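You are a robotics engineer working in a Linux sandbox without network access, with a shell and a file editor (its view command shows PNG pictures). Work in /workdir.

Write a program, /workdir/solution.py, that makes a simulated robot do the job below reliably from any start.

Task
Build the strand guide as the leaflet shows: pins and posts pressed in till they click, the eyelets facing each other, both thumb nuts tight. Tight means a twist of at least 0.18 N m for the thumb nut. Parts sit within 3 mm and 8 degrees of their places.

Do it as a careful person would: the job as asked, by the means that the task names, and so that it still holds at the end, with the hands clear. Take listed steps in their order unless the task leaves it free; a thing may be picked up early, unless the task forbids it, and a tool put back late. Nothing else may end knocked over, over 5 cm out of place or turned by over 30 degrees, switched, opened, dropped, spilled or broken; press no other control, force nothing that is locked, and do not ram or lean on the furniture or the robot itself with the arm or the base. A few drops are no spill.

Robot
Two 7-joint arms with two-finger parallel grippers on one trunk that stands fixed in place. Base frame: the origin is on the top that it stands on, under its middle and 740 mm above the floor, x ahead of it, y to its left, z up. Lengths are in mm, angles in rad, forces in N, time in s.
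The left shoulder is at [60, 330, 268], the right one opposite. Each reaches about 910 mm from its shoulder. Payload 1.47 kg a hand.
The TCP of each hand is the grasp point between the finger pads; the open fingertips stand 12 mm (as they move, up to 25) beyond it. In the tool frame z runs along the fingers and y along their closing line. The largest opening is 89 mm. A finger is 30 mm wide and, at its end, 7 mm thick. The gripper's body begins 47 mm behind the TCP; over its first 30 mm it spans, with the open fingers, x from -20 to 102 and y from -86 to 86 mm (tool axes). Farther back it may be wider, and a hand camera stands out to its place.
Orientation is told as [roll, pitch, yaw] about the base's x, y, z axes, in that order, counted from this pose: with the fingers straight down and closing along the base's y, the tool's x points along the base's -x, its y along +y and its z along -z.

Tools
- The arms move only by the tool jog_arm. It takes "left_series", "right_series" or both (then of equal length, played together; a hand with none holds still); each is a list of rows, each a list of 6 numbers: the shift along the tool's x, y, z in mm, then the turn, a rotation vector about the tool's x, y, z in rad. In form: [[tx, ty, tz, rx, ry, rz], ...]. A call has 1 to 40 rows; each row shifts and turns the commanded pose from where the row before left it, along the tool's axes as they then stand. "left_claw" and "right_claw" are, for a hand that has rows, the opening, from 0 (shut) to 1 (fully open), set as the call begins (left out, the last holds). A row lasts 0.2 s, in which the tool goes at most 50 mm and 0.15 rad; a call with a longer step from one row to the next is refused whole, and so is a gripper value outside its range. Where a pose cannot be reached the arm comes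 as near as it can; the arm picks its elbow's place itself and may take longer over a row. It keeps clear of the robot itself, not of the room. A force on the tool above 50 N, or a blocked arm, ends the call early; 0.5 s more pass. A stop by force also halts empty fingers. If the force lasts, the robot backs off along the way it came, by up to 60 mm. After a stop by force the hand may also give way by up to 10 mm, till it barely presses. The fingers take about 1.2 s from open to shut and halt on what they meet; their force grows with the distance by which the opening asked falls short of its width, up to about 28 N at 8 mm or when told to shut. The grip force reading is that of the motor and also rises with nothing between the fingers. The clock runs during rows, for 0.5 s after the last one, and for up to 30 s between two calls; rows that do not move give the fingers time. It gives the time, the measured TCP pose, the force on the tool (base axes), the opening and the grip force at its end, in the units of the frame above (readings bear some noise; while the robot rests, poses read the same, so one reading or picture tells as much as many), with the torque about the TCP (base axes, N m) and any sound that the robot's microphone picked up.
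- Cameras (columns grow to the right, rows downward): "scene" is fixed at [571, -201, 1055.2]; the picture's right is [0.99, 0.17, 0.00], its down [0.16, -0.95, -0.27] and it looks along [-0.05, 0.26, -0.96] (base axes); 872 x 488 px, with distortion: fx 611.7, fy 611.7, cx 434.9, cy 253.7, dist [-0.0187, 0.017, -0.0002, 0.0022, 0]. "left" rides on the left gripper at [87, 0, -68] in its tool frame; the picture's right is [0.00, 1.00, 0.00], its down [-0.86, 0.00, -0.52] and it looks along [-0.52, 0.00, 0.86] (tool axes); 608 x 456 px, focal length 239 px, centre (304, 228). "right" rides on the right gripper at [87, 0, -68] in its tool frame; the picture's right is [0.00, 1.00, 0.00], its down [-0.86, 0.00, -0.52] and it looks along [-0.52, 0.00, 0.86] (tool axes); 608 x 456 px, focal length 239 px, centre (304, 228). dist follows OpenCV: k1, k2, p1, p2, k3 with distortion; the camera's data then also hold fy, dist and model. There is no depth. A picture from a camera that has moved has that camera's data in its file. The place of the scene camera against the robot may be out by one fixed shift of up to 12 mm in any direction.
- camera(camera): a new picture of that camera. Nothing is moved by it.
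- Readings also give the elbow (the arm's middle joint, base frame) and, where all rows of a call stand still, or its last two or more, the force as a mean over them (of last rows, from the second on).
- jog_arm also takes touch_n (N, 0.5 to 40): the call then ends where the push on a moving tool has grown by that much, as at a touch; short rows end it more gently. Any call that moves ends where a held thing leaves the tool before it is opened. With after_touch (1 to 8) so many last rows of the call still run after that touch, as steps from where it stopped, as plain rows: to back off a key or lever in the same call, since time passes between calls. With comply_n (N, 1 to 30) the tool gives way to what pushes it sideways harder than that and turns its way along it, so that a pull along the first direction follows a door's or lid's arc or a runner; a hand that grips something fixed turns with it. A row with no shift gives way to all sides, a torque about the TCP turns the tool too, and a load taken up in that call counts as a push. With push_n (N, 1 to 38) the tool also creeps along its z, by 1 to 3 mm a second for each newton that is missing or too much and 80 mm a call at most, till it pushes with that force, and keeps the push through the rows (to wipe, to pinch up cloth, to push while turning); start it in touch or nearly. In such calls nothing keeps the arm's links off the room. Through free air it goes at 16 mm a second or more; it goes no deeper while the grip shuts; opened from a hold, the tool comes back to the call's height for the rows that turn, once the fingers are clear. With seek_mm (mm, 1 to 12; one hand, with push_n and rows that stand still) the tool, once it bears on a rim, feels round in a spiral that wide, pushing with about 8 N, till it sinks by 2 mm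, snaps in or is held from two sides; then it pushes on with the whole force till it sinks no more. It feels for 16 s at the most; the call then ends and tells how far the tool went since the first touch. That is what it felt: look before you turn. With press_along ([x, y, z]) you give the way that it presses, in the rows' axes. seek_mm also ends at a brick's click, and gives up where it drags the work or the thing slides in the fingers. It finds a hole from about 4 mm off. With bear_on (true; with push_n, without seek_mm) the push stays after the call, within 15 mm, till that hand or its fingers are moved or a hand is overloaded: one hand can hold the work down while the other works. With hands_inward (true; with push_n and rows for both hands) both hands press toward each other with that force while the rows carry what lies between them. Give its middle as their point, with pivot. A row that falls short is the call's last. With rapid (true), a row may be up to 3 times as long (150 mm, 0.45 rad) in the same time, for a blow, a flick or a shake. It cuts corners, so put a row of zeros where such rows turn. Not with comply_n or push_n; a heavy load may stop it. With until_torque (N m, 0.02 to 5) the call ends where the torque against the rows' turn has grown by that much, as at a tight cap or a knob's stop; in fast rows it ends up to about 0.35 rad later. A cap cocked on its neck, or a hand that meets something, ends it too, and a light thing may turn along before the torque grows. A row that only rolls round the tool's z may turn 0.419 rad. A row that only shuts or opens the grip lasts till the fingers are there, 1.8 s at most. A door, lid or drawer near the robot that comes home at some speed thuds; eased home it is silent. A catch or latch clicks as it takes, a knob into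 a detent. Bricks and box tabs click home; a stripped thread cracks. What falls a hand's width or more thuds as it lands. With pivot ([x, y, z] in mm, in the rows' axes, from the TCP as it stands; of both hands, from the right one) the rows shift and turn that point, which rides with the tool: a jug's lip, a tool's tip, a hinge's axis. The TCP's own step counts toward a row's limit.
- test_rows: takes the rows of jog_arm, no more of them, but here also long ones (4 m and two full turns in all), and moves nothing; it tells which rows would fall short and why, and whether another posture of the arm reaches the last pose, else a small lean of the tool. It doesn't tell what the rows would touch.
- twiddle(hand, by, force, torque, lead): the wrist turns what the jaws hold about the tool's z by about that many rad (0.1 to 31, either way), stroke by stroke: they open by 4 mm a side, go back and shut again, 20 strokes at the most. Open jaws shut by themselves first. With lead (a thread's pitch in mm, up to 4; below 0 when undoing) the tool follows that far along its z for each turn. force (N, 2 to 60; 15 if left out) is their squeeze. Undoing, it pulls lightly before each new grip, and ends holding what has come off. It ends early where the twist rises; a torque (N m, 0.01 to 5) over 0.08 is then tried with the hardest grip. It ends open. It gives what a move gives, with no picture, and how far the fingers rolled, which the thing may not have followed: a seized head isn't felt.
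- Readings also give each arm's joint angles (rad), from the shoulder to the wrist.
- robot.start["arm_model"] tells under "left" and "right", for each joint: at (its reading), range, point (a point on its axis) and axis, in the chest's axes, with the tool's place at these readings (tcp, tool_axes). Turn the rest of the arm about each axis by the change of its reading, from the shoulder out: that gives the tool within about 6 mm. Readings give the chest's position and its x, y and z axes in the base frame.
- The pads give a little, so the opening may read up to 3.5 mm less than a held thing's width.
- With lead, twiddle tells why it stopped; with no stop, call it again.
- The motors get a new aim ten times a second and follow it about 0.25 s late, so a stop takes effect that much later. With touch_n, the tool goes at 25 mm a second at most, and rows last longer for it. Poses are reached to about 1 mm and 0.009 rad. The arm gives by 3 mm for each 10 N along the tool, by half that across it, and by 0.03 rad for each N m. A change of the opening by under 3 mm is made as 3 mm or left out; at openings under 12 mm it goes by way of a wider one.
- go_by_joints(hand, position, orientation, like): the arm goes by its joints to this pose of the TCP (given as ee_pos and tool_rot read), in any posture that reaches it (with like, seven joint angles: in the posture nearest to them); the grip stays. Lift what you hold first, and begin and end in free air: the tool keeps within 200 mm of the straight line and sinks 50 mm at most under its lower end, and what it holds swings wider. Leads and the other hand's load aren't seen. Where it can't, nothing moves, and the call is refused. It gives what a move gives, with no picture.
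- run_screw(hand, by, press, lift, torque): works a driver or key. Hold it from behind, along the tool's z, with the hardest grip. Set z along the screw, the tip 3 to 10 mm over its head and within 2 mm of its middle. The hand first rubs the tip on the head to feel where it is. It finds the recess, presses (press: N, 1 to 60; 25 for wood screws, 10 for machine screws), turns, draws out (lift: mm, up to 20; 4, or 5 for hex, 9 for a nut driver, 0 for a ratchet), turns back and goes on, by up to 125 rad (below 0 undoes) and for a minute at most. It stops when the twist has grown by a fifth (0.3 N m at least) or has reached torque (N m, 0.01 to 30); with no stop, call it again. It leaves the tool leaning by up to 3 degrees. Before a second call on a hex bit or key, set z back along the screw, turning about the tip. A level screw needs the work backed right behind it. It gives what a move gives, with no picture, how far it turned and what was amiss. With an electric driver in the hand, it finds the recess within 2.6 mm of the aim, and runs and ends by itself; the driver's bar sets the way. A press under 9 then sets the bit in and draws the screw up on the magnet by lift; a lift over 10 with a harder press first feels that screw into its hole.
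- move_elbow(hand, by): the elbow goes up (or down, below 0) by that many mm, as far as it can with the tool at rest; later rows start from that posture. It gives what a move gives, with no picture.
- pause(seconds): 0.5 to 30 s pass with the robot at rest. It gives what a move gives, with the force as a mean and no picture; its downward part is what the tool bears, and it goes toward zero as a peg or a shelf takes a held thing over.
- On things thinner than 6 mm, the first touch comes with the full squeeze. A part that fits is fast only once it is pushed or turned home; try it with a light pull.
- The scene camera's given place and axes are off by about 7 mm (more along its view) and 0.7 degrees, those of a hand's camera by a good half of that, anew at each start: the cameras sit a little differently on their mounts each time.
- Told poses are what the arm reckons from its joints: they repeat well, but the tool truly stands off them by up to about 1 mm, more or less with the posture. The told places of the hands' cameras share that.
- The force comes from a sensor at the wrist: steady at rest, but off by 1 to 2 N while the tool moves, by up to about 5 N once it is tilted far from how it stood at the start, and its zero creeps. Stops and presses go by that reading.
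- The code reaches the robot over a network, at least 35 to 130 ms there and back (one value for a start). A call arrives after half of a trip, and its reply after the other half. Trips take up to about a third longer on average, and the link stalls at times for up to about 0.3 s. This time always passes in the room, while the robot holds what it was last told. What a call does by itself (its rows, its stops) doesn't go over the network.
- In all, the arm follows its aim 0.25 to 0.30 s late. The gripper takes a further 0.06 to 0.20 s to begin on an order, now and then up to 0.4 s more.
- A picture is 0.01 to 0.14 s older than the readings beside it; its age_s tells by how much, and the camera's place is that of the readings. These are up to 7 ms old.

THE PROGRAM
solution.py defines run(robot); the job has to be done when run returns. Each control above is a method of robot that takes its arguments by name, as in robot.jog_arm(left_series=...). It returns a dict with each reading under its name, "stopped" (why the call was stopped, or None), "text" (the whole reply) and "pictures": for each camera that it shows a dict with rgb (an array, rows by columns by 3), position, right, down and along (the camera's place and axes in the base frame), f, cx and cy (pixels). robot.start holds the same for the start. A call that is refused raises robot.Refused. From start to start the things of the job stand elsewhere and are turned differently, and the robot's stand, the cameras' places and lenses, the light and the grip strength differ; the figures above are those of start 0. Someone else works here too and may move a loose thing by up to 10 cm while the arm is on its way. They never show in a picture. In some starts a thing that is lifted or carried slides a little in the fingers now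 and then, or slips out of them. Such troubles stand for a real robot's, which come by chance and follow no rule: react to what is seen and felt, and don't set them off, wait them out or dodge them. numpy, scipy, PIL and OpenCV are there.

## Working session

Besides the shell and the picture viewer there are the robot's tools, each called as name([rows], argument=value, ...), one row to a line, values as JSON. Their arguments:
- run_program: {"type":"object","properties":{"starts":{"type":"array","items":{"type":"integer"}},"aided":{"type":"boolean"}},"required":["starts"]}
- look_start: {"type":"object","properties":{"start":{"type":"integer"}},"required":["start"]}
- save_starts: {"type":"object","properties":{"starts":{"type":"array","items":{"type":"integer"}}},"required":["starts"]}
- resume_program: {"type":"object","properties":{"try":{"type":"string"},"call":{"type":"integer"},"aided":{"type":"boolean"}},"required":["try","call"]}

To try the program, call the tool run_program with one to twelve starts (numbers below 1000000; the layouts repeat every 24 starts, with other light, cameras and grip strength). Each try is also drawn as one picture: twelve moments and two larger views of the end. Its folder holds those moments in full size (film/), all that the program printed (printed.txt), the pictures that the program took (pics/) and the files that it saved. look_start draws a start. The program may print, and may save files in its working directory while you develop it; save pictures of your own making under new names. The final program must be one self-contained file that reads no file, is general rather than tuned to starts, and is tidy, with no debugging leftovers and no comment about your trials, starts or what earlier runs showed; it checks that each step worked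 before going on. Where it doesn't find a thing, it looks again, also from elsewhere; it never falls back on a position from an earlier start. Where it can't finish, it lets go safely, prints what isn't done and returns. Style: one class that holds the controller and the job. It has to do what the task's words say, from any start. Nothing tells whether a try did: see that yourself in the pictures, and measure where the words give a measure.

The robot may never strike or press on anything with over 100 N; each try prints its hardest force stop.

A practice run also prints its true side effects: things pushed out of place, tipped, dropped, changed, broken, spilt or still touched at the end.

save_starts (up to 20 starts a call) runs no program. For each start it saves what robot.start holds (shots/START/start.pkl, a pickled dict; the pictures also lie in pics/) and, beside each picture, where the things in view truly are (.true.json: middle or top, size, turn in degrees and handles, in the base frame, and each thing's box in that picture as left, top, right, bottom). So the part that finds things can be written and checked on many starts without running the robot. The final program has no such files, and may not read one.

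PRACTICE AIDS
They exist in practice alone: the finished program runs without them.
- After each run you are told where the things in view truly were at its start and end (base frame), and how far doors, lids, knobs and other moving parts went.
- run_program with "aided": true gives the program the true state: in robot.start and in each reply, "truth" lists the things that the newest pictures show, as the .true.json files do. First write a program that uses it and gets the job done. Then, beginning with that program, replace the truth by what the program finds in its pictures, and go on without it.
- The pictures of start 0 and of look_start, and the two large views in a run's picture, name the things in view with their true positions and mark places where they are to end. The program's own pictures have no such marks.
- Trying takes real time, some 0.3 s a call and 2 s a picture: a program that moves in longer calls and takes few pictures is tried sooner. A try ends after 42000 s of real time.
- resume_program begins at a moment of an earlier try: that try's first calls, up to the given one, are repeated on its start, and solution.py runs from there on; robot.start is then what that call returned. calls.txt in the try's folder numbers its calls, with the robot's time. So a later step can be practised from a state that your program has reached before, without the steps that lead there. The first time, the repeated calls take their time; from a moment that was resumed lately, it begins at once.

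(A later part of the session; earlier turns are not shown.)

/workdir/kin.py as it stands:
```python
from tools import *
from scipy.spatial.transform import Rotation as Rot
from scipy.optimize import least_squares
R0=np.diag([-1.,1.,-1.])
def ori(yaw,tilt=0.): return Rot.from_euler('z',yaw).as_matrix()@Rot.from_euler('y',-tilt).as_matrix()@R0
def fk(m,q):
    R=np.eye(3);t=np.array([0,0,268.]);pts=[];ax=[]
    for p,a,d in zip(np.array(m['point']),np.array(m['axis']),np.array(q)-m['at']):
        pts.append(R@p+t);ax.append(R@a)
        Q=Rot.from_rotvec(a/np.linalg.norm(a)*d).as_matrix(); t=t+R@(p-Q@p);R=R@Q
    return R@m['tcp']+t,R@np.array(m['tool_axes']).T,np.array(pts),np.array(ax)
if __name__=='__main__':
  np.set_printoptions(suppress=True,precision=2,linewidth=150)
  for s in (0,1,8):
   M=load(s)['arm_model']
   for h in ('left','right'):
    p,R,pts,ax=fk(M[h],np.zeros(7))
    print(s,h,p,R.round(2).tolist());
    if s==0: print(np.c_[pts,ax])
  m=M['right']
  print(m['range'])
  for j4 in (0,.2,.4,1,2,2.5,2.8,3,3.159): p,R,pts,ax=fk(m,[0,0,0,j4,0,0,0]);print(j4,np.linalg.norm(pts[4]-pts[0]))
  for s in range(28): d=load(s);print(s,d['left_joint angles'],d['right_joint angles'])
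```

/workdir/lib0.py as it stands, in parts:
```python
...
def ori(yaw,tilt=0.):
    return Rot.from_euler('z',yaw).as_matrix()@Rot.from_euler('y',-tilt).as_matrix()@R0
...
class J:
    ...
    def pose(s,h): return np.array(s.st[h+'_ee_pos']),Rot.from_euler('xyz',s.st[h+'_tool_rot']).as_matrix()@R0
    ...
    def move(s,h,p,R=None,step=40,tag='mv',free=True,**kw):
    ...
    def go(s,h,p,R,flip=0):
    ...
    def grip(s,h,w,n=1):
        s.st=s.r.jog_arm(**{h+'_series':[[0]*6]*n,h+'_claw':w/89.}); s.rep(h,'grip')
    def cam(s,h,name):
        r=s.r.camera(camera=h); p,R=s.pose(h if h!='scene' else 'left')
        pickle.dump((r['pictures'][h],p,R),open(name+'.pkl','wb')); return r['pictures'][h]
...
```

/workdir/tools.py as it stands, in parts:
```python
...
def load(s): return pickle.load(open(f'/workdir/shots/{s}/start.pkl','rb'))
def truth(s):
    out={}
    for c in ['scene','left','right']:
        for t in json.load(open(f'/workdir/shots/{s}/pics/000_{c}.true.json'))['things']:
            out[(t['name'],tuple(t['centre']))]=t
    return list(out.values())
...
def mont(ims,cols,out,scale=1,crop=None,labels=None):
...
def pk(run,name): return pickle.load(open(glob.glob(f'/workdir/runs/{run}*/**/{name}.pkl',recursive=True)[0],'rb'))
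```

```bash
cd /workdir; python3 - < /tmp/t.py; echo $PYTHONPATH
```

```text
L9 ridge far [615.2 312.5 212.2]
ridge near [253.3 207.1 683.4] [[213.4 191.1 260. ]] [[209.  187.8 212. ]]
foot far [546.1 523.2  41.1] [[574.7 550.3   0. ]]
foot near [[144.9 411.2   0. ]]
back foot [[690.5 332.5   0. ]
 [229.5 172.6   0. ]] [[669.8 307.2   0. ]
 [230.8 163.    0. ]]
L14 ridge far [542.9 402.8 189.5]
ridge near [275.   56.3 117.5]
foot far [[362.6 570.    0. ]] [[364.6 565.9   0. ]]
back foot [[291.8  89.5  -0. ]
 [568.9 412.1   0. ]]
{0: array([301. , 157.8,   0.9]), 1: array([369.2, 243.2,   0.7]), 2: array([301. , 189.2,   1. ]), 3: array([366.5, 246. ,   0.8]), 4: array([268.8, 179.2,   0.8]), 5: array([358. , 241.2,   0.8]), 6: array([262.2, 154. ,   0.8]), 7: array([283. , 181.8,   0.9]), 8: array([313. , -67.2,   1.5]), 9: array([394.5,  28.8,   0.8]), 10: array([380. , 275. ,   0.8]), 11: array([400. , 299. ,   0.8]), 12: array([355. , 266.5,   0.9]), 13: array([291.2, 199. ,   0.8]), 14: array([429.8, 166.5,   0.5]), 15: array([475.8, 179.5,   1.7]), 16: array([298.2, 181. ,   0.7]), 17: array([335. , 206.5,   0.8]), 18: array([318.2, 250.8,   0.8]), 19: array([334. ,  -6.2,   1.8]), 20: array([370. , 254.2,   0.9]), 21: array([339. , 254.8,   0.8]), 22: array([286. , 170.8,   0.9]), 23: array([327.2, 213.5,   0.8])}
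```

```bash
cd /workdir; cat > e.py <<'E'
def run(robot):
    j=J(robot)
    b=[t for t in robot.start['truth'] if 'base' in t['name']][0]
    L9=b['yaw']>46.5
    a,c=(np.array([209,188,212.]),np.array([615,312,212.])) if L9 else (np.array([280,85,212.]),np.array([543,403,212.]))
    t=(c-a)/np.linalg.norm(c-a);n=np.array([-t[1],t[0],0]);m=(a+c)/2
    yaw=np.arctan2(n[1],n[0])
    j.move('left',j.aim['left'][0]+[0,0,80]);j.move('left',[330,480,500])
    j.cam('left','park')
    j.move('right',[*j.aim['right'][0][:2],330])
    R=ori(yaw,0.6)
    p=m-n*140;p[2]=330
    j.go('right',p,R);j.cam('right','a');j.grip('right',0)
    p[2]=110;j.move('right',p,touch_n=6);j.cam('right','b')
    j.move('right',p+n*150,step=10,touch_n=6,free=False);j.cam('right','c')
    print('panel at',(j.pose('right')[0]-m)@n)
    j.move('right',p);p[2]=330;j.move('right',p)
    p=m+n*30;p[2]=300
    j.go('right',p,ori(yaw,0.3));j.cam('right','d')
    j.move('right',p-UP*150,step=10,touch_n=6,free=False);j.cam('right','e')
    j.move('right',p)
E
cat lib0.py e.py > solution.py
```

```text
(no output)
```

run_program(starts=[9,14], aided=true)

```text
start 9: the program ran to its end; ended at 43 s after 18 calls; force stops 0; side effects: none; picture: runs/017_start9/film.png
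truly, at the start (base frame, mm): strand guide base middle [416.0, 125.0, 29.0], turned 48.0 degrees; grooved roller middle [276.0, -268.0, 11.0], turned 48.0 degrees; grooved roller middle [329.0, -208.0, 11.0], turned 48.0 degrees; grooved roller middle [382.0, -148.0, 11.0], turned 48.0 degrees; grooved roller middle [246.0, -189.0, 11.0], turned 48.0 degrees; grooved roller middle [299.0, -129.0, 11.0], turned 48.0 degrees; spacer sleeve middle [767.0, 209.0, 15.0], turned 48.0 degrees; spacer sleeve middle [810.0, 257.0, 15.0], turned 48.0 degrees; roller guard middle [675.0, 336.0, 33.0], turned 48.0 degrees; axle pin middle [139.0, -174.0, 25.0], turned 48.0 degrees; axle pin middle [172.0, -136.0, 25.0], turned 48.0 degrees; axle pin middle [205.0, -99.0, 25.0], turned 48.0 degrees; axle pin middle [239.0, -61.0, 25.0], turned 48.0 degrees; axle pin middle [272.0, -24.0, 25.0], turned 48.0 degrees; eyelet post middle [717.0, 251.0, 22.0], turned 48.0 degrees; thumb nut middle [717.0, 169.0, 12.0], turned 48.0 degrees
truly, at the end (base frame, mm): strand guide base middle [416.0, 125.0, 29.0], turned 48.0 degrees; grooved roller middle [329.0, -208.0, 11.0], turned 48.0 degrees; grooved roller middle [382.0, -148.0, 11.0], turned 48.0 degrees; grooved roller middle [299.0, -129.0, 11.0], turned 48.0 degrees; spacer sleeve middle [767.0, 209.0, 15.0], turned 48.0 degrees; spacer sleeve middle [810.0, 257.0, 15.0], turned 48.0 degrees; roller guard middle [678.0, 327.0, 33.0], turned 25.0 degrees; axle pin middle [139.0, -174.0, 25.0], turned 48.0 degrees; axle pin middle [172.0, -136.0, 25.0], turned 48.0 degrees; axle pin middle [205.0, -99.0, 25.0], turned 48.0 degrees; axle pin middle [239.0, -61.0, 25.0], turned 48.0 degrees; axle pin middle [272.0, -24.0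, 25.0], turned 48.0 degrees; eyelet post middle [717.0, 251.0, 22.0], turned 48.0 degrees; thumb nut middle [717.0, 169.0, 12.0], turned 48.0 degrees; eyelet post middle [764.0, 302.0, 22.0], turned 48.0 degrees; thumb nut middle [845.0, 310.0, 12.0], turned 48.0 degrees
mv l [365.  284.4 432.3] err [-0.3 -0.9  0.3] 0.000 F [-0.1, -0.1, -0.1] w 88.8   
mv l [329.8 480.3 499.9] err [-0.2  0.3 -0.1] 0.002 F [0.2, -0.6, -0.1] w 88.8   
mv r [ 450.5 -106.6  330.1] err [0.  0.3 0.1] 0.002 F [0.0, 0.1, -0.2] w 88.8   
go r [453.1 116.6 329.6] err [ 0.2  0.5 -0.4] 0.004 F [0.0, 0.2, -0.3] w 88.8   [0.62 0.21 0.04 1.64 0.61 1.14 1.72]
grip r [453.1 116.6 329.5]  F [0.0, 0.1, -0.2] w 0.0   
mv r [452.7 116.4 109.7] err [-0.2  0.3 -0.3] 0.004 F [0.0, -0.1, -0.1] w 0.0   
mv r [408.8 260.4 110.8] err [-0.3  0.8  0.8] 0.005 F [0.2, -0.6, 0.0] w 0.0   
panel at 10.881152907771872
mv r [453.3 116.2 111. ] err [0.4 0.1 1. ] 0.002 F [0.0, 0.0, -0.2] w 0.0   
mv r [452.4 115.3 331.4] err [-0.5 -0.8  1.4] 0.002 F [0.0, 0.0, -0.2] w 0.0   
go r [403.  279.2 299.3] err [-0.2  0.5 -0.7] 0.003 F [-0.2, -0.2, 0.3] w 0.0   [0.96 0.71 0.05 0.89 0.2  1.35 2.24]
mv r [403.2 278.1 148.7] err [-0.  -0.6 -1.3] 0.003 F [0.1, -0.4, -0.4] w 0.0   
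mv r [403.2 278.2 299. ] err [-0.  -0.5 -1. ] 0.003 F [0.0, 0.3, -0.3] w 0.0

start 14: the program crashed; ended at 5 s after 5 calls; force stops 0; side effects: none; picture: runs/017_start14/film.png
truly, at the start (base frame, mm): strand guide base middle [422.0, 122.0, 29.0], turned 45.0 degrees; grooved roller middle [269.0, -287.0, 11.0], turned 33.0 degrees; grooved roller middle [336.0, -244.0, 11.0], turned 33.0 degrees; grooved roller middle [403.0, -201.0, 11.0], turned 33.0 degrees; grooved roller middle [262.0, -203.0, 11.0], turned 33.0 degrees; grooved roller middle [329.0, -159.0, 11.0], turned 33.0 degrees; spacer sleeve middle [762.0, 197.0, 15.0], turned 40.0 degrees; spacer sleeve middle [812.0, 238.0, 15.0], turned 39.0 degrees; roller guard middle [689.0, 337.0, 33.0], turned 39.0 degrees; axle pin middle [162.0, -159.0, 25.0], turned 33.0 degrees; axle pin middle [204.0, -132.0, 25.0], turned 33.0 degrees; axle pin middle [247.0, -105.0, 25.0], turned 33.0 degrees; axle pin middle [289.0, -78.0, 25.0], turned 33.0 degrees; axle pin middle [331.0, -51.0, 25.0], turned 33.0 degrees; eyelet post middle [721.0, 244.0, 22.0], turned 42.0 degrees; thumb nut middle [708.0, 164.0, 12.0], turned 40.0 degrees
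truly, at the end (base frame, mm): strand guide base middle [422.0, 122.0, 29.0], turned 45.0 degrees; grooved roller middle [269.0, -287.0, 11.0], turned 33.0 degrees; grooved roller middle [336.0, -244.0, 11.0], turned 33.0 degrees; grooved roller middle [403.0, -201.0, 11.0], turned 33.0 degrees; grooved roller middle [262.0, -203.0, 11.0], turned 33.0 degrees; grooved roller middle [329.0, -159.0, 11.0], turned 33.0 degrees; spacer sleeve middle [762.0, 197.0, 15.0], turned 40.0 degrees; spacer sleeve middle [812.0, 238.0, 15.0], turned 39.0 degrees; roller guard middle [689.0, 337.0, 33.0], turned 39.0 degrees; axle pin middle [162.0, -159.0, 25.0], turned 33.0 degrees; axle pin middle [204.0, -132.0, 25.0], turned 33.0 degrees; axle pin middle [247.0, -105.0, 25.0], turned 33.0 degrees; axle pin middle [289.0, -78.0, 25.0], turned 33.0 degrees; axle pin middle [331.0, -51.0, 25.0], turned 33.0 degrees; eyelet post middle [721.0, 244.0, 22.0], turned 42.0 degrees; thumb nut middle [708.0, 164.0, 12.0], turned 40.0 degrees
mv l [371.1 275.5 400.8] err [ 0.2 -0.3  0.5] 0.000 F [0.0, 0.1, -0.5] w 88.9   
mv l [330.  480.3 499.4] err [ 0.   0.3 -0.6] 0.003 F [0.1, -0.1, -0.3] w 88.9   
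mv r [389.6 -38.9 330.7] err [-0.1 -0.3  0.7] 0.002 F [0.1, 0.3, 0.1] w 88.9   
Traceback (most recent call last):
  File "solution.py", line 115, in run
    j.go('right',p,R);j.cam('right','a');j.grip('right',0)
    ~~~~^^^^^^^^^^^^^
  File "solution.py", line 60, in go
    s.hop(h,q,p,R);s.rep(h,'go',np.array(p),R)
    ~~~~~^^^^^^^^^
  File "solution.py", line 51, in hop
    s.st=s.r.go_by_joints(hand=h,position=list(map(float,a)),orientation=Rot.from_matrix(b@R0).as_euler('xyz').tolist(),like=q.tolist())
         ~~~~~~~~~~~~~~~~^^^^^^^^^^^^^^^^^^^^^^^^^^^^^^^^^^^^^^^^^^^^^^^^^^^^^^^^^^^^^^^^^^^^^^^^^^^^^^^^^^^^^^^^^^^^^^^^^^^^^^^^^^^^^^^
Refused: it found no way there; nothing moved
```

View /workdir/runs/017_start9/film.png

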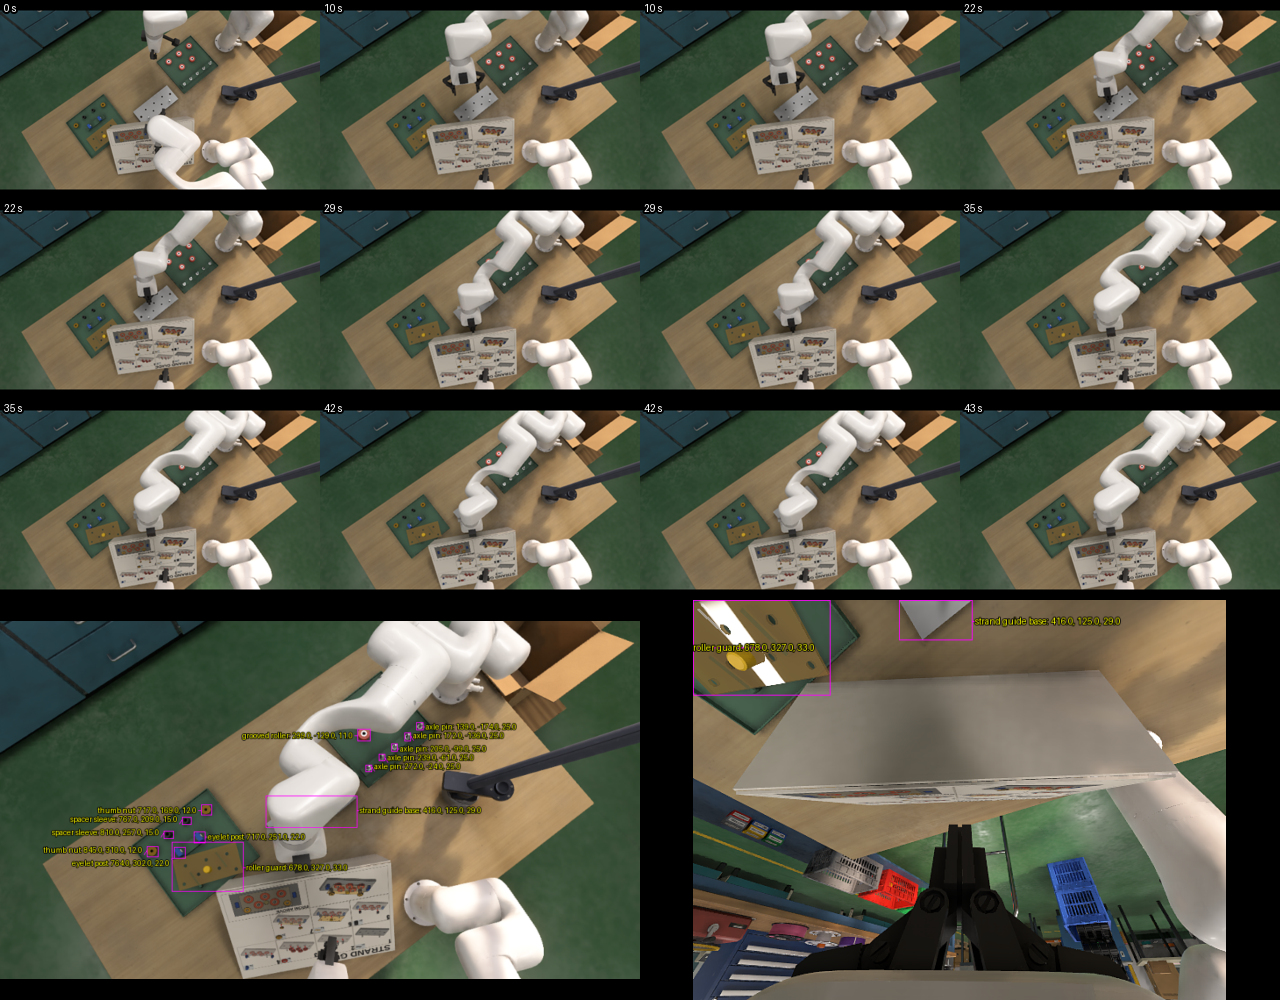

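```bash
cd /workdir; python3 -c "
from tools import *
mont([pk('017_start9',n)[0]['rgb'] for n in ['park','a','b','c','d','e']],3,'tmp/a.png',labels=['park','a','b','c','d','e'])
"; grep -h "leant" runs/*/printed.txt | cut -c1-260 | head -20
```

```text
mv l [780.2 197.   36.2] err [0.2 0.  0.2] 0.004 F [0.3, 0.4, 1.1] w 36.0  ['the left upper arm leant on something, up to 14 N'] 
grip l [780.2 197.   36.2]  F [0.1, 0.1, 1.0] w 17.6  ['the left upper arm leant on something, up to 11 N'] 
mv l [780.7 197.1 130. ] err [0.7 0.1 0. ] 0.003 F [-0.2, 0.5, 1.2] w 17.6  ['the left upper arm leant on something, up to 11 N'] 
mv l [821.7 244.3  60.8] err [-0.3 -0.7  0.2] 0.003 F [0.1, 0.8, 1.2] w 35.6  ['the left upper arm leant on something, up to 17 N'] 
mv l [821.7 244.2  38.1] err [-0.3 -0.8  2.1] 0.004 F [0.1, 0.9, 1.4] w 35.6  ['the left upper arm leant on something, up to 34 N', 'hardest press of base, trunk or arm so far: 34 N'] 
mv l [823.3 245.3  37.4] err [1.3 0.3 1.4] 0.005 F [-0.6, 0.1, 0.9] w 35.6  ['the left upper arm leant on something, up to 37 N', 'hardest press of base, trunk or arm so far: 37 N'] 
grip l [822.5 245.5  35.9]  F [0.0, 0.9, 0.9] w 17.6  ['the left upper arm leant on something, up to 36 N', 'hardest press of base, trunk or arm so far: 37 N'] 
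mv l [822.2 245.2 127.9] err [ 0.2  0.2 -2.1] 0.005 F [-0.3, 0.6, 1.0] w 17.6  ['the left upper arm leant on something, up to 36 N', 'hardest press of base, trunk or arm so far: 37 N'] 
mv l [730.9 155.   30.5] err [-0.1  0.  -0.5] 0.004 F [0.1, 0.5, 0.8] w 44.0  ['the left upper arm leant on something, up to 11 N', 'hardest press of base, trunk or arm so far: 37 N'] 
grip l [730.7 155.   30.3]  F [0.3, 0.5, 1.5] w 26.4  ['the left upper arm leant on something, up to 10 N', 'hardest press of base, trunk or arm so far: 37 N'] 
mv l [731.  155.1 130.2] err [0.  0.1 0.2] 0.004 F [0.3, -0.1, 0.1] w 26.4  ['the left upper arm leant on something, up to 12 N', 'hardest press of base, trunk or arm so far: 37 N'] 
0.5 0 [0.499, 1.052, 0.003, 0.464, -0.007, 0.508, 0.007] [826.8, -88.4, 423.3] ['the left upper arm leant on something, up to 10 N']
0.3 0 [0.304, 1.002, -0.012, 0.555, 0.017, 0.485, -0.009] [892.0, 73.1, 420.4] ['the left upper arm leant on something, up to 13 N']
0.1 0 [0.112, 0.99, -0.035, 0.574, 0.044, 0.485, -0.019] [925.2, 243.0, 419.7] ['the left upper arm leant on something, up to 14 N']
0.1 0.6 [0.113, 1.012, 0.559, 0.517, 0.042, 0.511, -0.014] [877.6, 60.4, 469.9] ['the left upper arm leant on something, up to 16 N']
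-0.1 0 [-0.101, 0.995, 0.002, 0.564, -0.007, 0.483, 0.007] [926.2, 417.0, 421.1] ['the left upper arm leant on something, up to 10 N']
-0.25 0 [-0.244, 1.025, -0.019, 0.52, 0.03, 0.485, -0.014] [905.7, 545.7, 420.5] ['the left upper arm leant on something, up to 19 N']
-0.4 0 [-0.389, 1.087, -0.044, 0.417, 0.058, 0.506, -0.019] [867.0, 670.7, 422.1] ['the left upper arm leant on something, up to 6 N']
3.0 -2.95 [2.927, -1.178, -2.7, 0.428, -0.328, 0.469, 0.098] [942.4, 417.7, 365.9] ['left forearm leant on something, up to 56 N']
3.0 -2.6 [2.925, -1.126, -2.393, 0.454, -0.255, 0.457, 0.084] [934.8, 334.4, 441.9] ['left forearm leant on something, up to 14 N']
```

View /workdir/tmp/a.png

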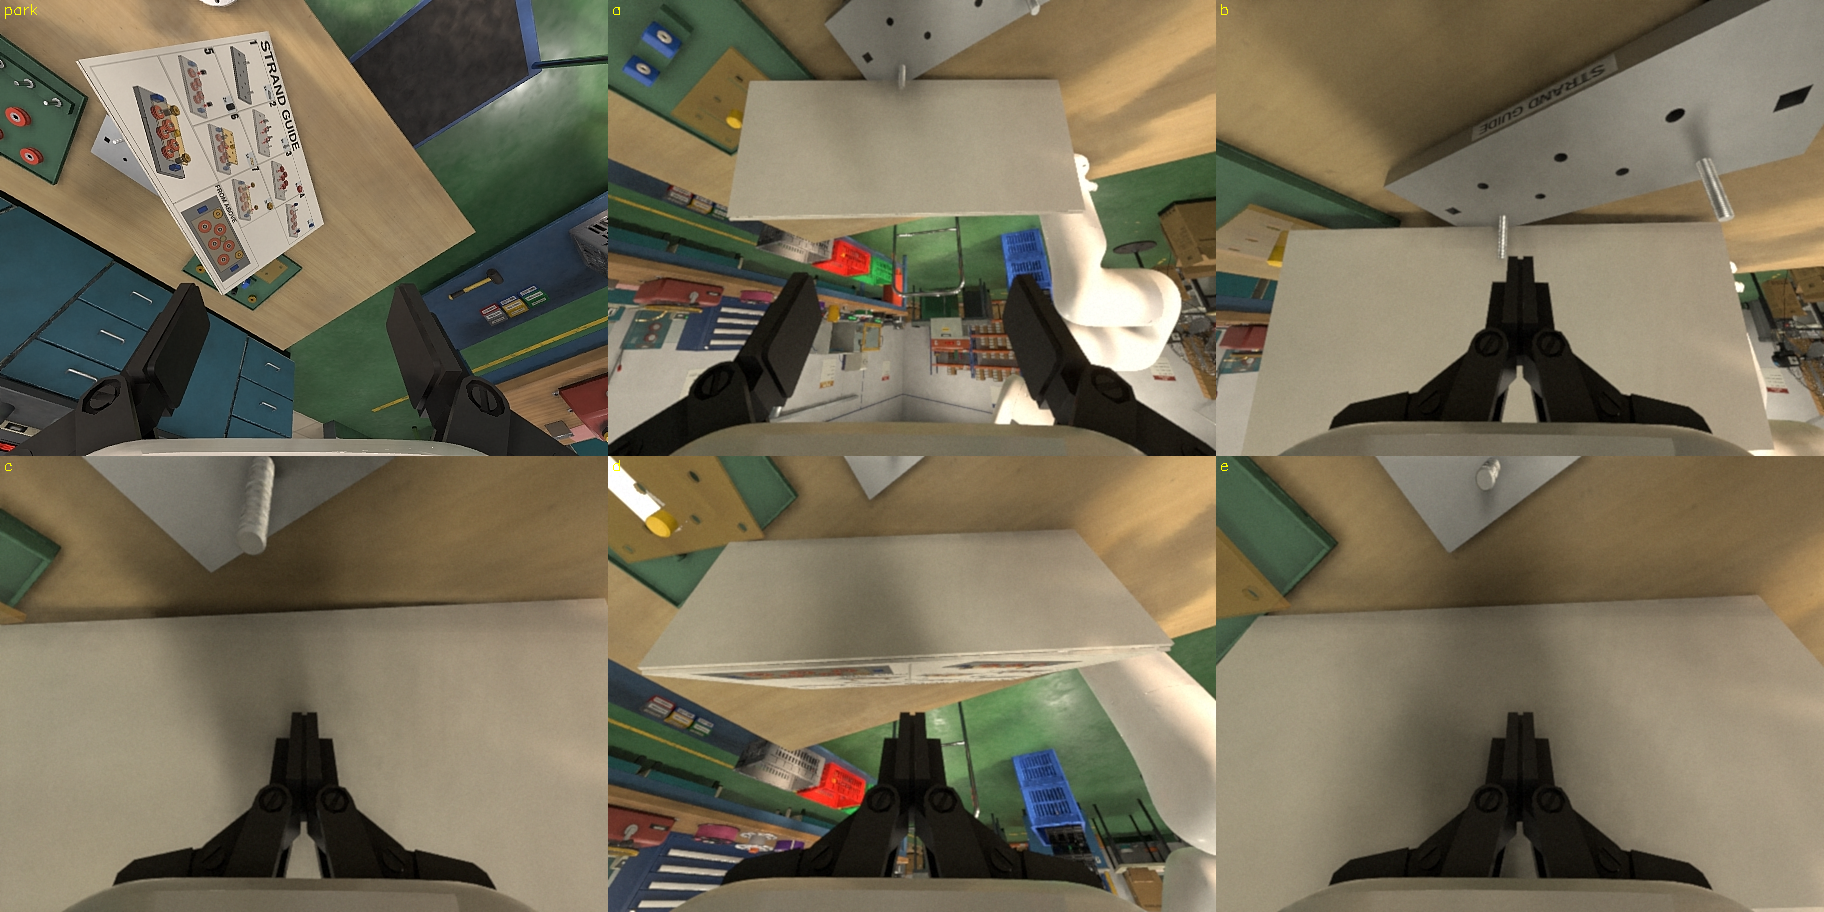

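```bash
cd /workdir; ls runs/012_start0 runs/012_start0/*/ | head -80 | tr '\n' ' '; python3 -c "
from tools import *
N=[('011','pin1_pre'),('011','pin1_got'),('011','pin1_hov'),('011','rol1_pre'),('011','rol3_hov'),('011','post0_pre'),('011','post0_hov'),('011','slv0_pre'),('011','slv0_hov'),('012','guard_pre'),('012','guard_hov'),('012','nut_pre')]
mont([pk(*n)[0]['rgb'] for n in N],3,'tmp/a.png',labels=[n[1] for n in N])
m=load(0)['arm_model']
np.set_printoptions(suppress=True,precision=3)
for h in m: print(h,np.array(m[h]['range']).T,np.array(m[h]['axis'])[0])
print({k:v for k,v in load(0)['pictures']['left'].items() if k!='rgb'})
"; python3 kin.py | head -22
```

```text
runs/012_start0: calls.txt film film.png guard_done.pkl guard_got.pkl guard_hov.pkl guard_in.pkl guard_pre.pkl guard_up.pkl nut_got.pkl nut_hov.pkl nut_pre.pkl nut_touch.pkl nut_tw0.pkl nut_tw1.pkl nut_tw2.pkl nut_tw3.pkl pics printed.txt solution.py  runs/012_start0/film/: 00_0s.png 01_35s.png 02_69s.png 03_91s.png 04_128s.png 05_179s.png 06_248s.png 07_343s.png 08_472s.png 09_554s.png 10_694s.png 11_814s.png  runs/012_start0/pics/: 534_left.json 534_left.png 540_left.json 540_left.png 543_left.json 543_left.png 545_left.json 545_left.png 548_left.json 548_left.png 556_left.json 556_left.png 559_left.json 559_left.png 565_left.json 565_left.png 568_left.json 568_left.png 572_left.json 572_left.png 574_left.json 574_left.png 577_left.json 577_left.png 580_left.json 580_left.png 583_left.json 583_left.png 585_left.json 585_left.png left [[-3.054 -2.025 -3.054 -0.052 -3.054 -1.658 -3.054]
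 [ 3.054  2.059  3.054  3.159  3.054  3.107  3.054]] [ 0.  0. -1.]
right [[-3.054 -2.025 -3.054 -0.052 -3.054 -1.658 -3.054]
 [ 3.054  2.059  3.054  3.159  3.054  3.107  3.054]] [0. 0. 1.]
{'position': array([296.2, 260.4, 410.8]), 'right': array([ 0.001,  1.   , -0.   ]), 'down': array([ 0.856, -0.   ,  0.517]), 'along': array([ 0.517, -0.001, -0.856]), 'f': 239.0, 'cx': 304.0, 'cy': 228.0, 'age_s': 0.036}
0 left [ -40.97  330.11 1150.24] [[-1.0, -0.0, -0.0], [0.0, -1.0, 0.0], [-0.0, 0.0, 1.0]]
[[  60.    330.    268.      0.      0.     -1.  ]
 [  60.    330.    268.      0.      1.      0.  ]
 [  60.05  329.97  561.01   -0.      0.     -1.  ]
 [ 112.53  330.    560.98    0.      1.     -0.  ]
 [  34.99  330.    903.41    0.     -0.     -1.  ]
 [  34.99  330.    903.41    0.      1.     -0.  ]
 [ -40.98  330.04 1000.44    0.     -0.     -1.  ]]
0 right [ -40.92 -329.99 1150.41] [[-1.0, 0.0, 0.0], [-0.0, -1.0, 0.0], [0.0, 0.0, 1.0]]
[[  60.   -330.    268.      0.      0.      1.  ]
 [  60.   -330.    268.     -0.      1.      0.  ]
 [  59.98 -330.    561.08    0.     -0.      1.  ]
 [ 112.47 -330.05  561.05   -0.      1.      0.  ]
 [  35.02 -330.09  903.55    0.     -0.      1.  ]
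 [  35.02 -330.09  903.55   -0.      1.      0.  ]
 [ -40.96 -330.02 1000.61    0.      0.      1.  ]]
1 left [ -40.87  329.94 1150.23] [[-1.0, 0.0, 0.0], [-0.0, -1.0, 0.0], [0.0, 0.0, 1.0]]
1 right [ -41.   -330.08 1150.26] [[-1.0, -0.0, 0.0], [0.0, -1.0, -0.0], [0.0, -0.0, 1.0]]
8 left [ -40.96  329.91 1150.26] [[-1.0, 0.0, 0.0], [-0.0, -1.0, -0.0], [0.0, -0.0, 1.0]]
8 right [ -40.83 -329.98 1150.29] [[-1.0, 0.0, 0.0], [-0.0, -1.0, 0.0], [0.0, 0.0, 1.0]]
[[-3.05433, 3.05433], [-2.02458, 2.05949], [-3.05433, 3.05433], [-0.05236, 3.15905], [-3.05433, 3.05433], [-1.65806, 3.10669], [-3.05433, 3.05433]]
0 636.016748681736
```

View /workdir/tmp/a.png

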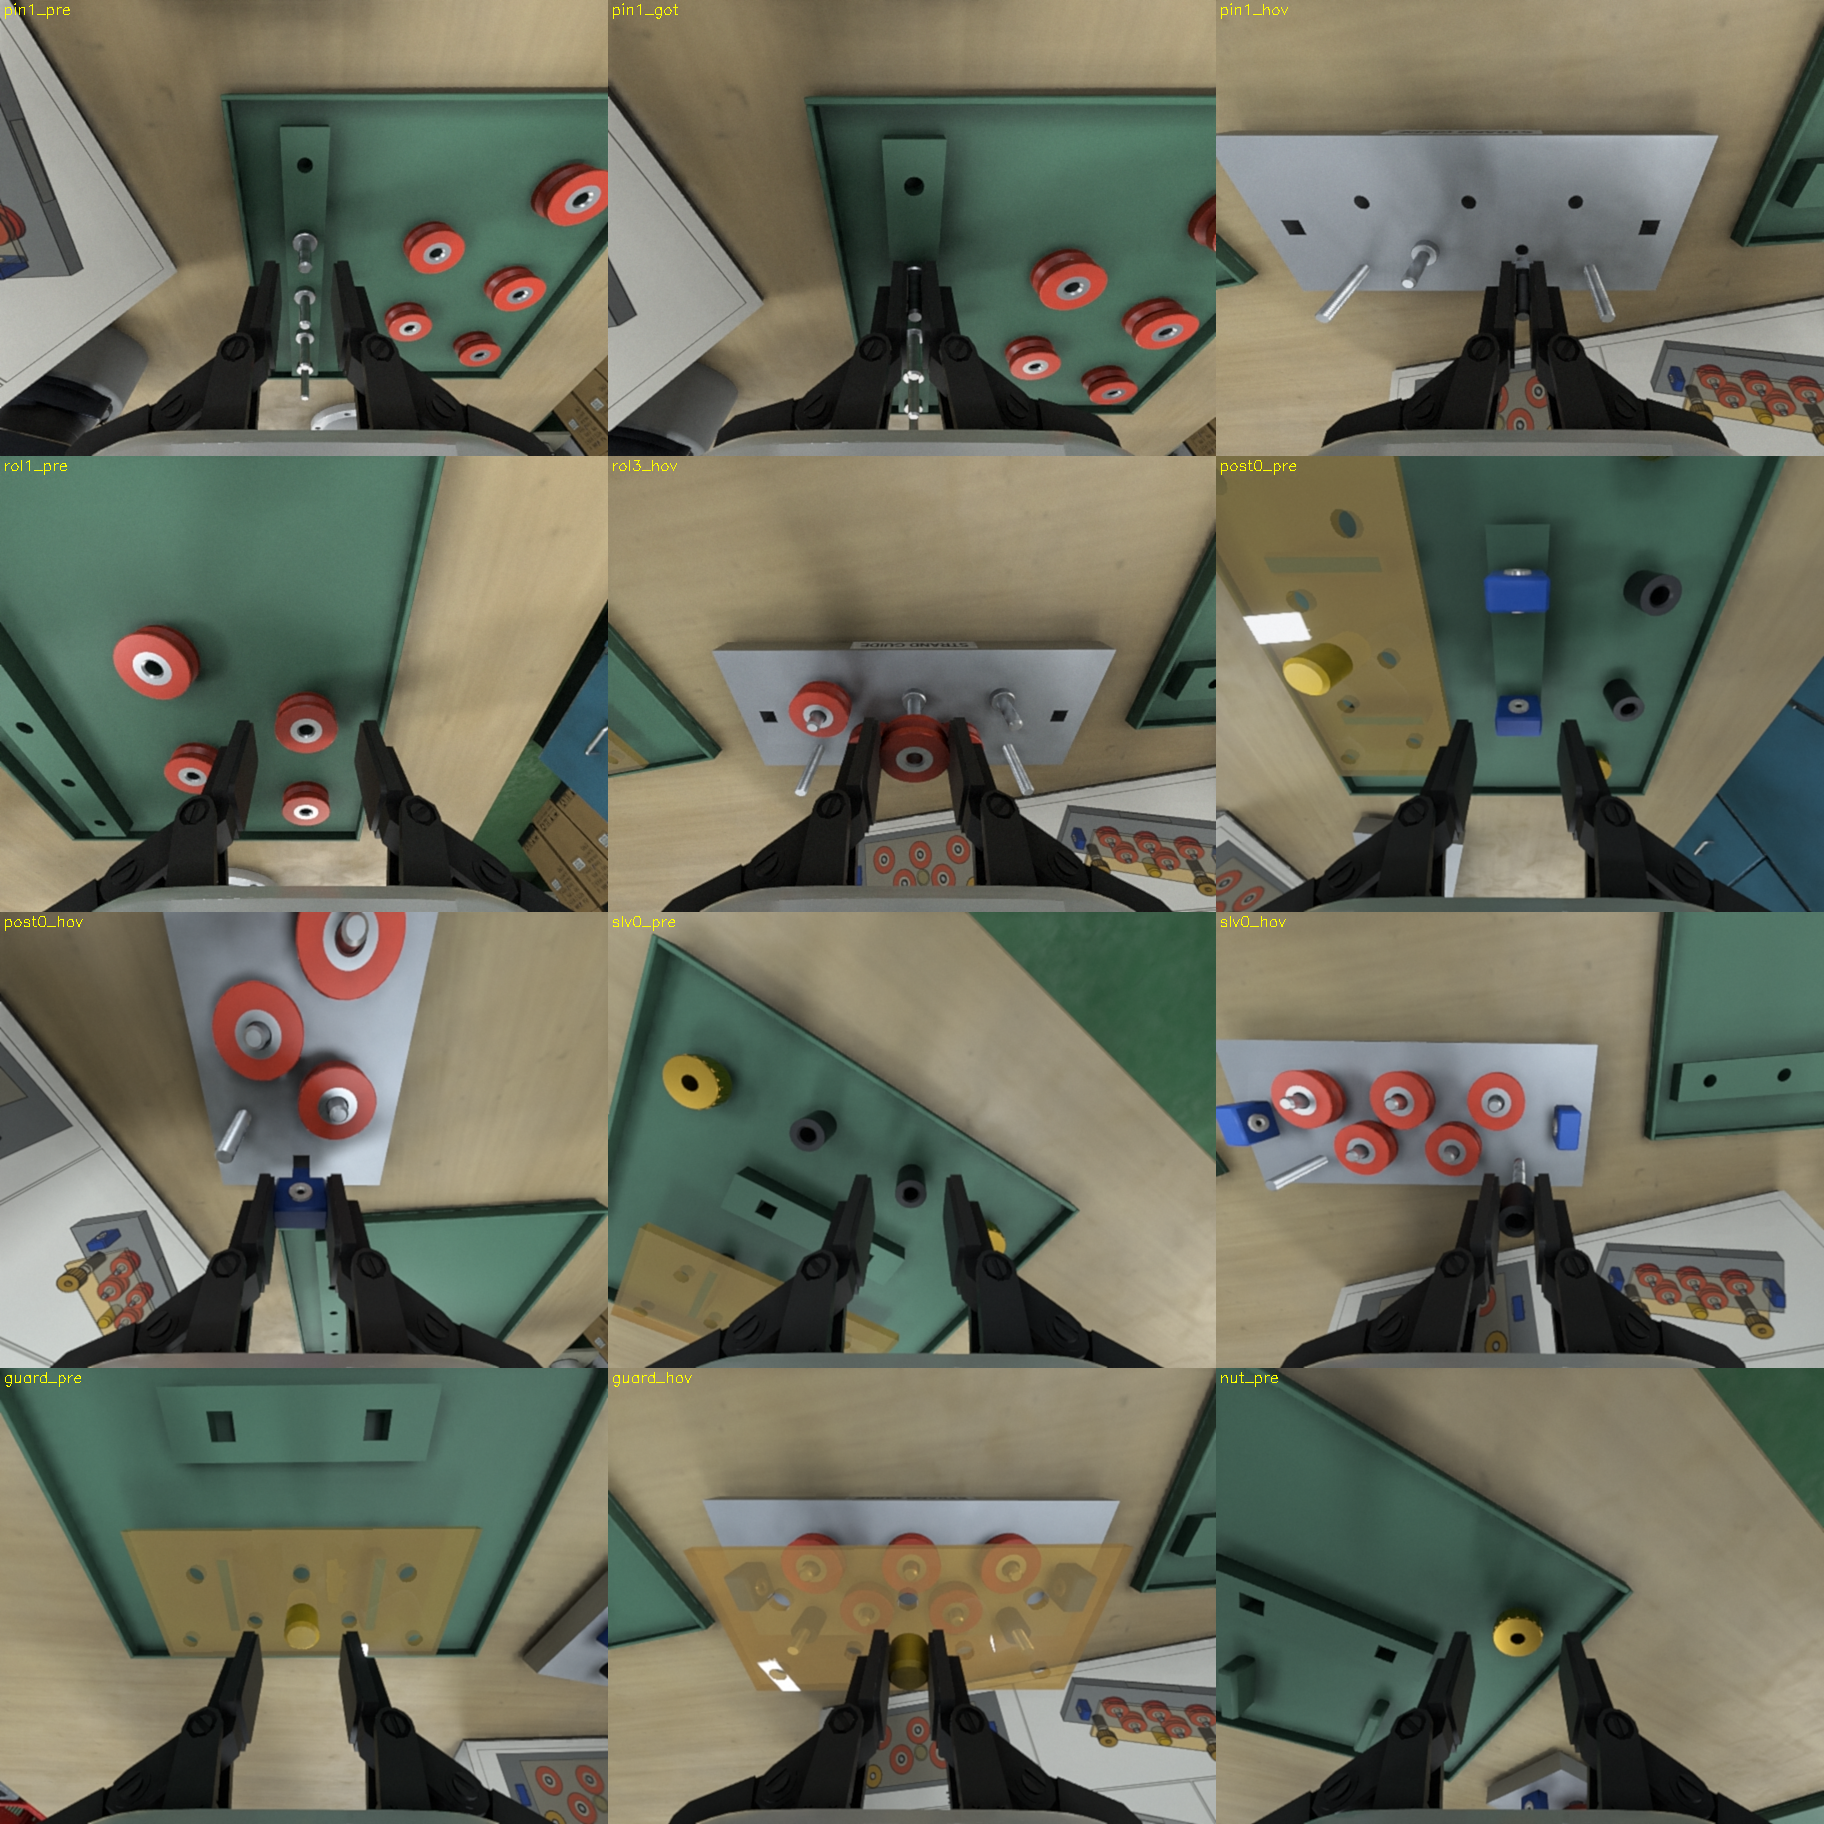

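```bash
cd /workdir; df -h . | tail -1; mkdir -p src; python3 -c "
from tools import *
for s in (0,1,8,15,19,10,11):
    T=truth(s);print(s,[(t['name'].split()[-1],t['centre'][:2]) for t in T if t['name'] in('strand guide base','roller guard','thumb nut','axle pin')], load(s)['left_ee_pos'],load(s)['right_ee_pos'])
print(load(0).keys()); print(load(0)['arm_model']['left'].keys())
"; cat runs/015_start18/solution.py | sed -n '/^def run/,$p'; tail -30 runs/015_start18/printed.txt | cut -c1-220; grep -n "twi\|tw" runs/012_start0/printed.txt | cut -c1-400
```

```text
/dev/vda        252G  2.0G   80G   3% /
0 [('base', [444.0, 113.0]), ('guard', [685.0, 321.0]), ('pin', [143.0, -163.0]), ('pin', [180.0, -130.0]), ('pin', [218.0, -97.0]), ('pin', [256.0, -64.0]), ('pin', [293.0, -31.0]), ('nut', [731.0, 155.0])] [382.2, 260.4, 342.5] [549.8, -329.8, 216.2]
1 [('base', [427.0, 151.0]), ('guard', [668.0, 325.0]), ('pin', [151.0, -148.0]), ('pin', [189.0, -116.0]), ('pin', [228.0, -85.0]), ('pin', [267.0, -53.0]), ('pin', [306.0, -22.0]), ('nut', [726.0, 164.0])] [374.0, 272.3, 326.4] [665.3, -330.1, 216.4]
8 [('base', [433.0, -115.0]), ('guard', [448.0, 193.0]), ('pin', [421.0, -526.0]), ('pin', [422.0, -476.0]), ('pin', [423.0, -426.0]), ('pin', [424.0, -376.0]), ('pin', [425.0, -326.0]), ('nut', [609.0, 133.0])] [390.1, 30.8, 288.9] [400.1, -232.8, 267.2]
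15 [('base', [429.0, 94.0]), ('guard', [478.0, 392.0]), ('pin', [446.0, -319.0]), ('pin', [450.0, -270.0]), ('pin', [455.0, -220.0]), ('pin', [459.0, -170.0]), ('pin', [463.0, -120.0]), ('nut', [634.0, 320.0])] [375.5, 269.5, 293.0] [381.7, -87.0, 329.4]
19 [('base', [433.0, 105.0]), ('guard', [446.0, 399.0]), ('pin', [424.0, -293.0]), ('pin', [432.0, -243.0]), ('pin', [441.0, -194.0]), ('pin', [449.0, -145.0]), ('pin', [457.0, -95.0]), ('nut', [599.0, 322.0])] [395.1, 320.7, 272.7] [382.7, -83.5, 346.4]
10 [('base', [359.0, 108.0]), ('guard', [596.0, 321.0]), ('pin', [86.0, -156.0]), ('pin', [124.0, -123.0]), ('pin', [161.0, -90.0]), ('pin', [199.0, -57.0]), ('pin', [236.0, -24.0]), ('nut', [639.0, 154.0])] [425.9, 295.2, 284.9] [549.8, -330.7, 285.1]
11 [('base', [443.0, 132.0]), ('guard', [686.0, 328.0]), ('pin', [148.0, -164.0]), ('pin', [184.0, -130.0]), ('pin', [221.0, -96.0]), ('pin', [258.0, -62.0]), ('pin', [295.0, -28.0]), ('nut', [713.0, 158.0])] [388.4, 252.4, 320.4] [665.2, -329.9, 216.4]
dict_keys(['stopped', 'text', 'time_s', 'left_ee_pos', 'left_tool_rot', 'left_ft_force', 'left_torque', 'left_gripper_width', 'left_finger_force', 'left_joint angles', 'left_elbow', 'right_ee_pos', 'right_tool_rot', 'right_ft_force', 'right_torque', 'right_gripper_width', 'right_finger_force', 'right_joint angles', 'right_elbow', 'chest position', 'chest axes', 'pictures', 'arm_model'])
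dict_keys(['at', 'range', 'point', 'axis', 'slides', 'tcp', 'tool_axes'])
def run(robot):
    j=J(robot);h='right'
    j.move('left',[*j.aim['left'][0][:2],400])
    j.move(h,[*j.aim[h][0][:2],330])
    j.go('left',[450,600,400],ori(d(100)))
    j.go(h,[520,-50,330],ori(d(140),d(65)))
    h='left'
    def leant(): return [l[4:] for l in j.st['text'].split('\n') if 'leant' in l]
    def hop(q):
        try: j.hop(h,q)
        except robot.Refused as e: print('ref',q,e);return False
        return True
    q=np.array([0,.3,0,1.0,0,1.3,0.])
    for a in np.linspace(0,3.0,9):
        q[0]=a;q[2]=-a;hop(q);print(j.st['left_joint angles'],j.st['left_ee_pos'],leant());j.cam('right','sh%.1f'%a)
    j.go('right',[500,-450,330],ori(d(100)))
    for a in (.1,-.1,-.3):
        q[1]=a;hop(q);print(j.st['left_joint angles'],leant())
    for j1,j3 in ((3.0,-2.95),(3.0,-2.6),(2.7,-2.6)):
        q=np.array([j1,-.4,j3,1.0,0,.5,0])
        if not hop(q): break
        for j2 in np.r_[np.arange(.45,1.5,.025)]:
            q[1]=-j2;q[3]=max(.35,1-(j2-.4)*1.5)
            ok=hop(q);t=leant()
            if t or not ok: break
        print(j1,j3,j.st['left_joint angles'],j.st['left_ee_pos'],t)
        q[1]=-.4;hop(q)
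mv l [433.7 330.5 399.9] err [-0.1 -0.1 -0.1] 0.002 F [-0.1, -0.1, -0.3] w 88.8   
mv r [ 549.7 -329.9  329.9] err [ 0.   0.  -0.1] 0.000 F [0.1, 0.0, -0.2] w 88.8   
go l [449.8 600.2 399.7] err [-0.2  0.2 -0.3] 0.004 F [-0.1, -0.4, 0.2] w 88.8   [-0.44  0.02 -0.17  1.52  0.01  1.6  -2.01]
go r [520.1 -49.8 330.2] err [0.1 0.2 0.2] 0.002 F [-0.2, 0.1, -0.2] w 88.8   [-0.01  0.74  0.31  1.04  0.76  2.01  1.12]
[0.003, 0.3, -0.003, 0.997, 0.002, 1.302, -0.002] [698.4, 329.3, 527.1] []
[0.36, 0.298, -0.347, 0.998, -0.016, 1.3, 0.009] [692.8, 289.9, 537.5] []
[0.728, 0.291, -0.71, 1.004, -0.023, 1.297, 0.009] [674.8, 253.8, 568.7] []
[1.101, 0.281, -1.072, 1.004, -0.037, 1.299, 0.016] [644.2, 223.2, 616.5] []
[1.499, 0.279, -1.463, 1.002, -0.045, 1.299, 0.017] [602.3, 203.6, 673.1] []
[1.854, 0.305, -1.864, 0.993, 0.007, 1.306, -0.002] [553.1, 200.6, 731.5] []
[2.189, 0.332, -2.251, 1.007, 0.075, 1.295, -0.033] [502.6, 218.2, 783.3] []
[2.506, 0.325, -2.581, 1.005, 0.086, 1.297, -0.038] [463.6, 255.8, 820.8] []
[2.841, 0.309, -2.929, 1.0, 0.098, 1.304, -0.047] [442.7, 309.0, 839.7] []
go r [ 499.1 -450.9  329.8] err [-0.9 -0.9 -0.2] 0.003 F [0.0, 0.2, -0.2] w 88.8   [-0.24 -0.08 -0.02  1.84 -0.    1.38  1.13]
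[2.74, 0.112, -2.791, 1.004, 0.059, 1.3, -0.028] []
[2.697, -0.11, -2.646, 0.997, -0.061, 1.306, 0.028] []
[2.704, -0.34, -2.553, 0.99, -0.197, 1.316, 0.087] []
3.0 -2.95 [2.927, -1.178, -2.7, 0.428, -0.328, 0.469, 0.098] [942.4, 417.7, 365.9] ['left forearm leant on something, up to 56 N']
3.0 -2.6 [2.925, -1.126, -2.393, 0.454, -0.255, 0.457, 0.084] [934.8, 334.4, 441.9] ['left forearm leant on something, up to 14 N']
2.7 -2.6 [2.662, -1.255, -2.559, 0.457, -0.045, 0.45, 0.016] [909.8, 599.4, 306.0] ['left upper arm leant on something, up to 13 N']
33:tw l [362.8  95.9  75.1]  F [-0.3, 0.2, 1.0] w 39.2  ['hardest press of base, trunk or arm so far: 37 N', 'fingers rolled: 18.151', 'strokes: 7'] 
59:tw l [362.3  95.6  72.7]  F [-0.2, 0.2, 0.9] w 39.2  ['hardest press of base, trunk or arm so far: 37 N', 'fingers rolled: 15.533', 'strokes: 6'] 
85:tw l [362.8  95.7  71.2]  F [-0.7, 0.2, 1.0] w 39.2 the twist at the wrist rose to the torque asked for ['hardest press of base, trunk or arm so far: 37 N', 'fingers rolled: 4.136', 'strokes: 5'] 
111:stopped: the twist at the wrist rose to the torque asked for
112:tw l [362.9  95.6  70.9]  F [-0.4, -0.1, 0.5] w 39.6 the twist at the wrist rose to the torque asked for ['hardest press of base, trunk or arm so far: 37 N', 'fingers rolled: 0.279', 'strokes: 2'] 
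138:stopped: the twist at the wrist rose to the torque asked for
```

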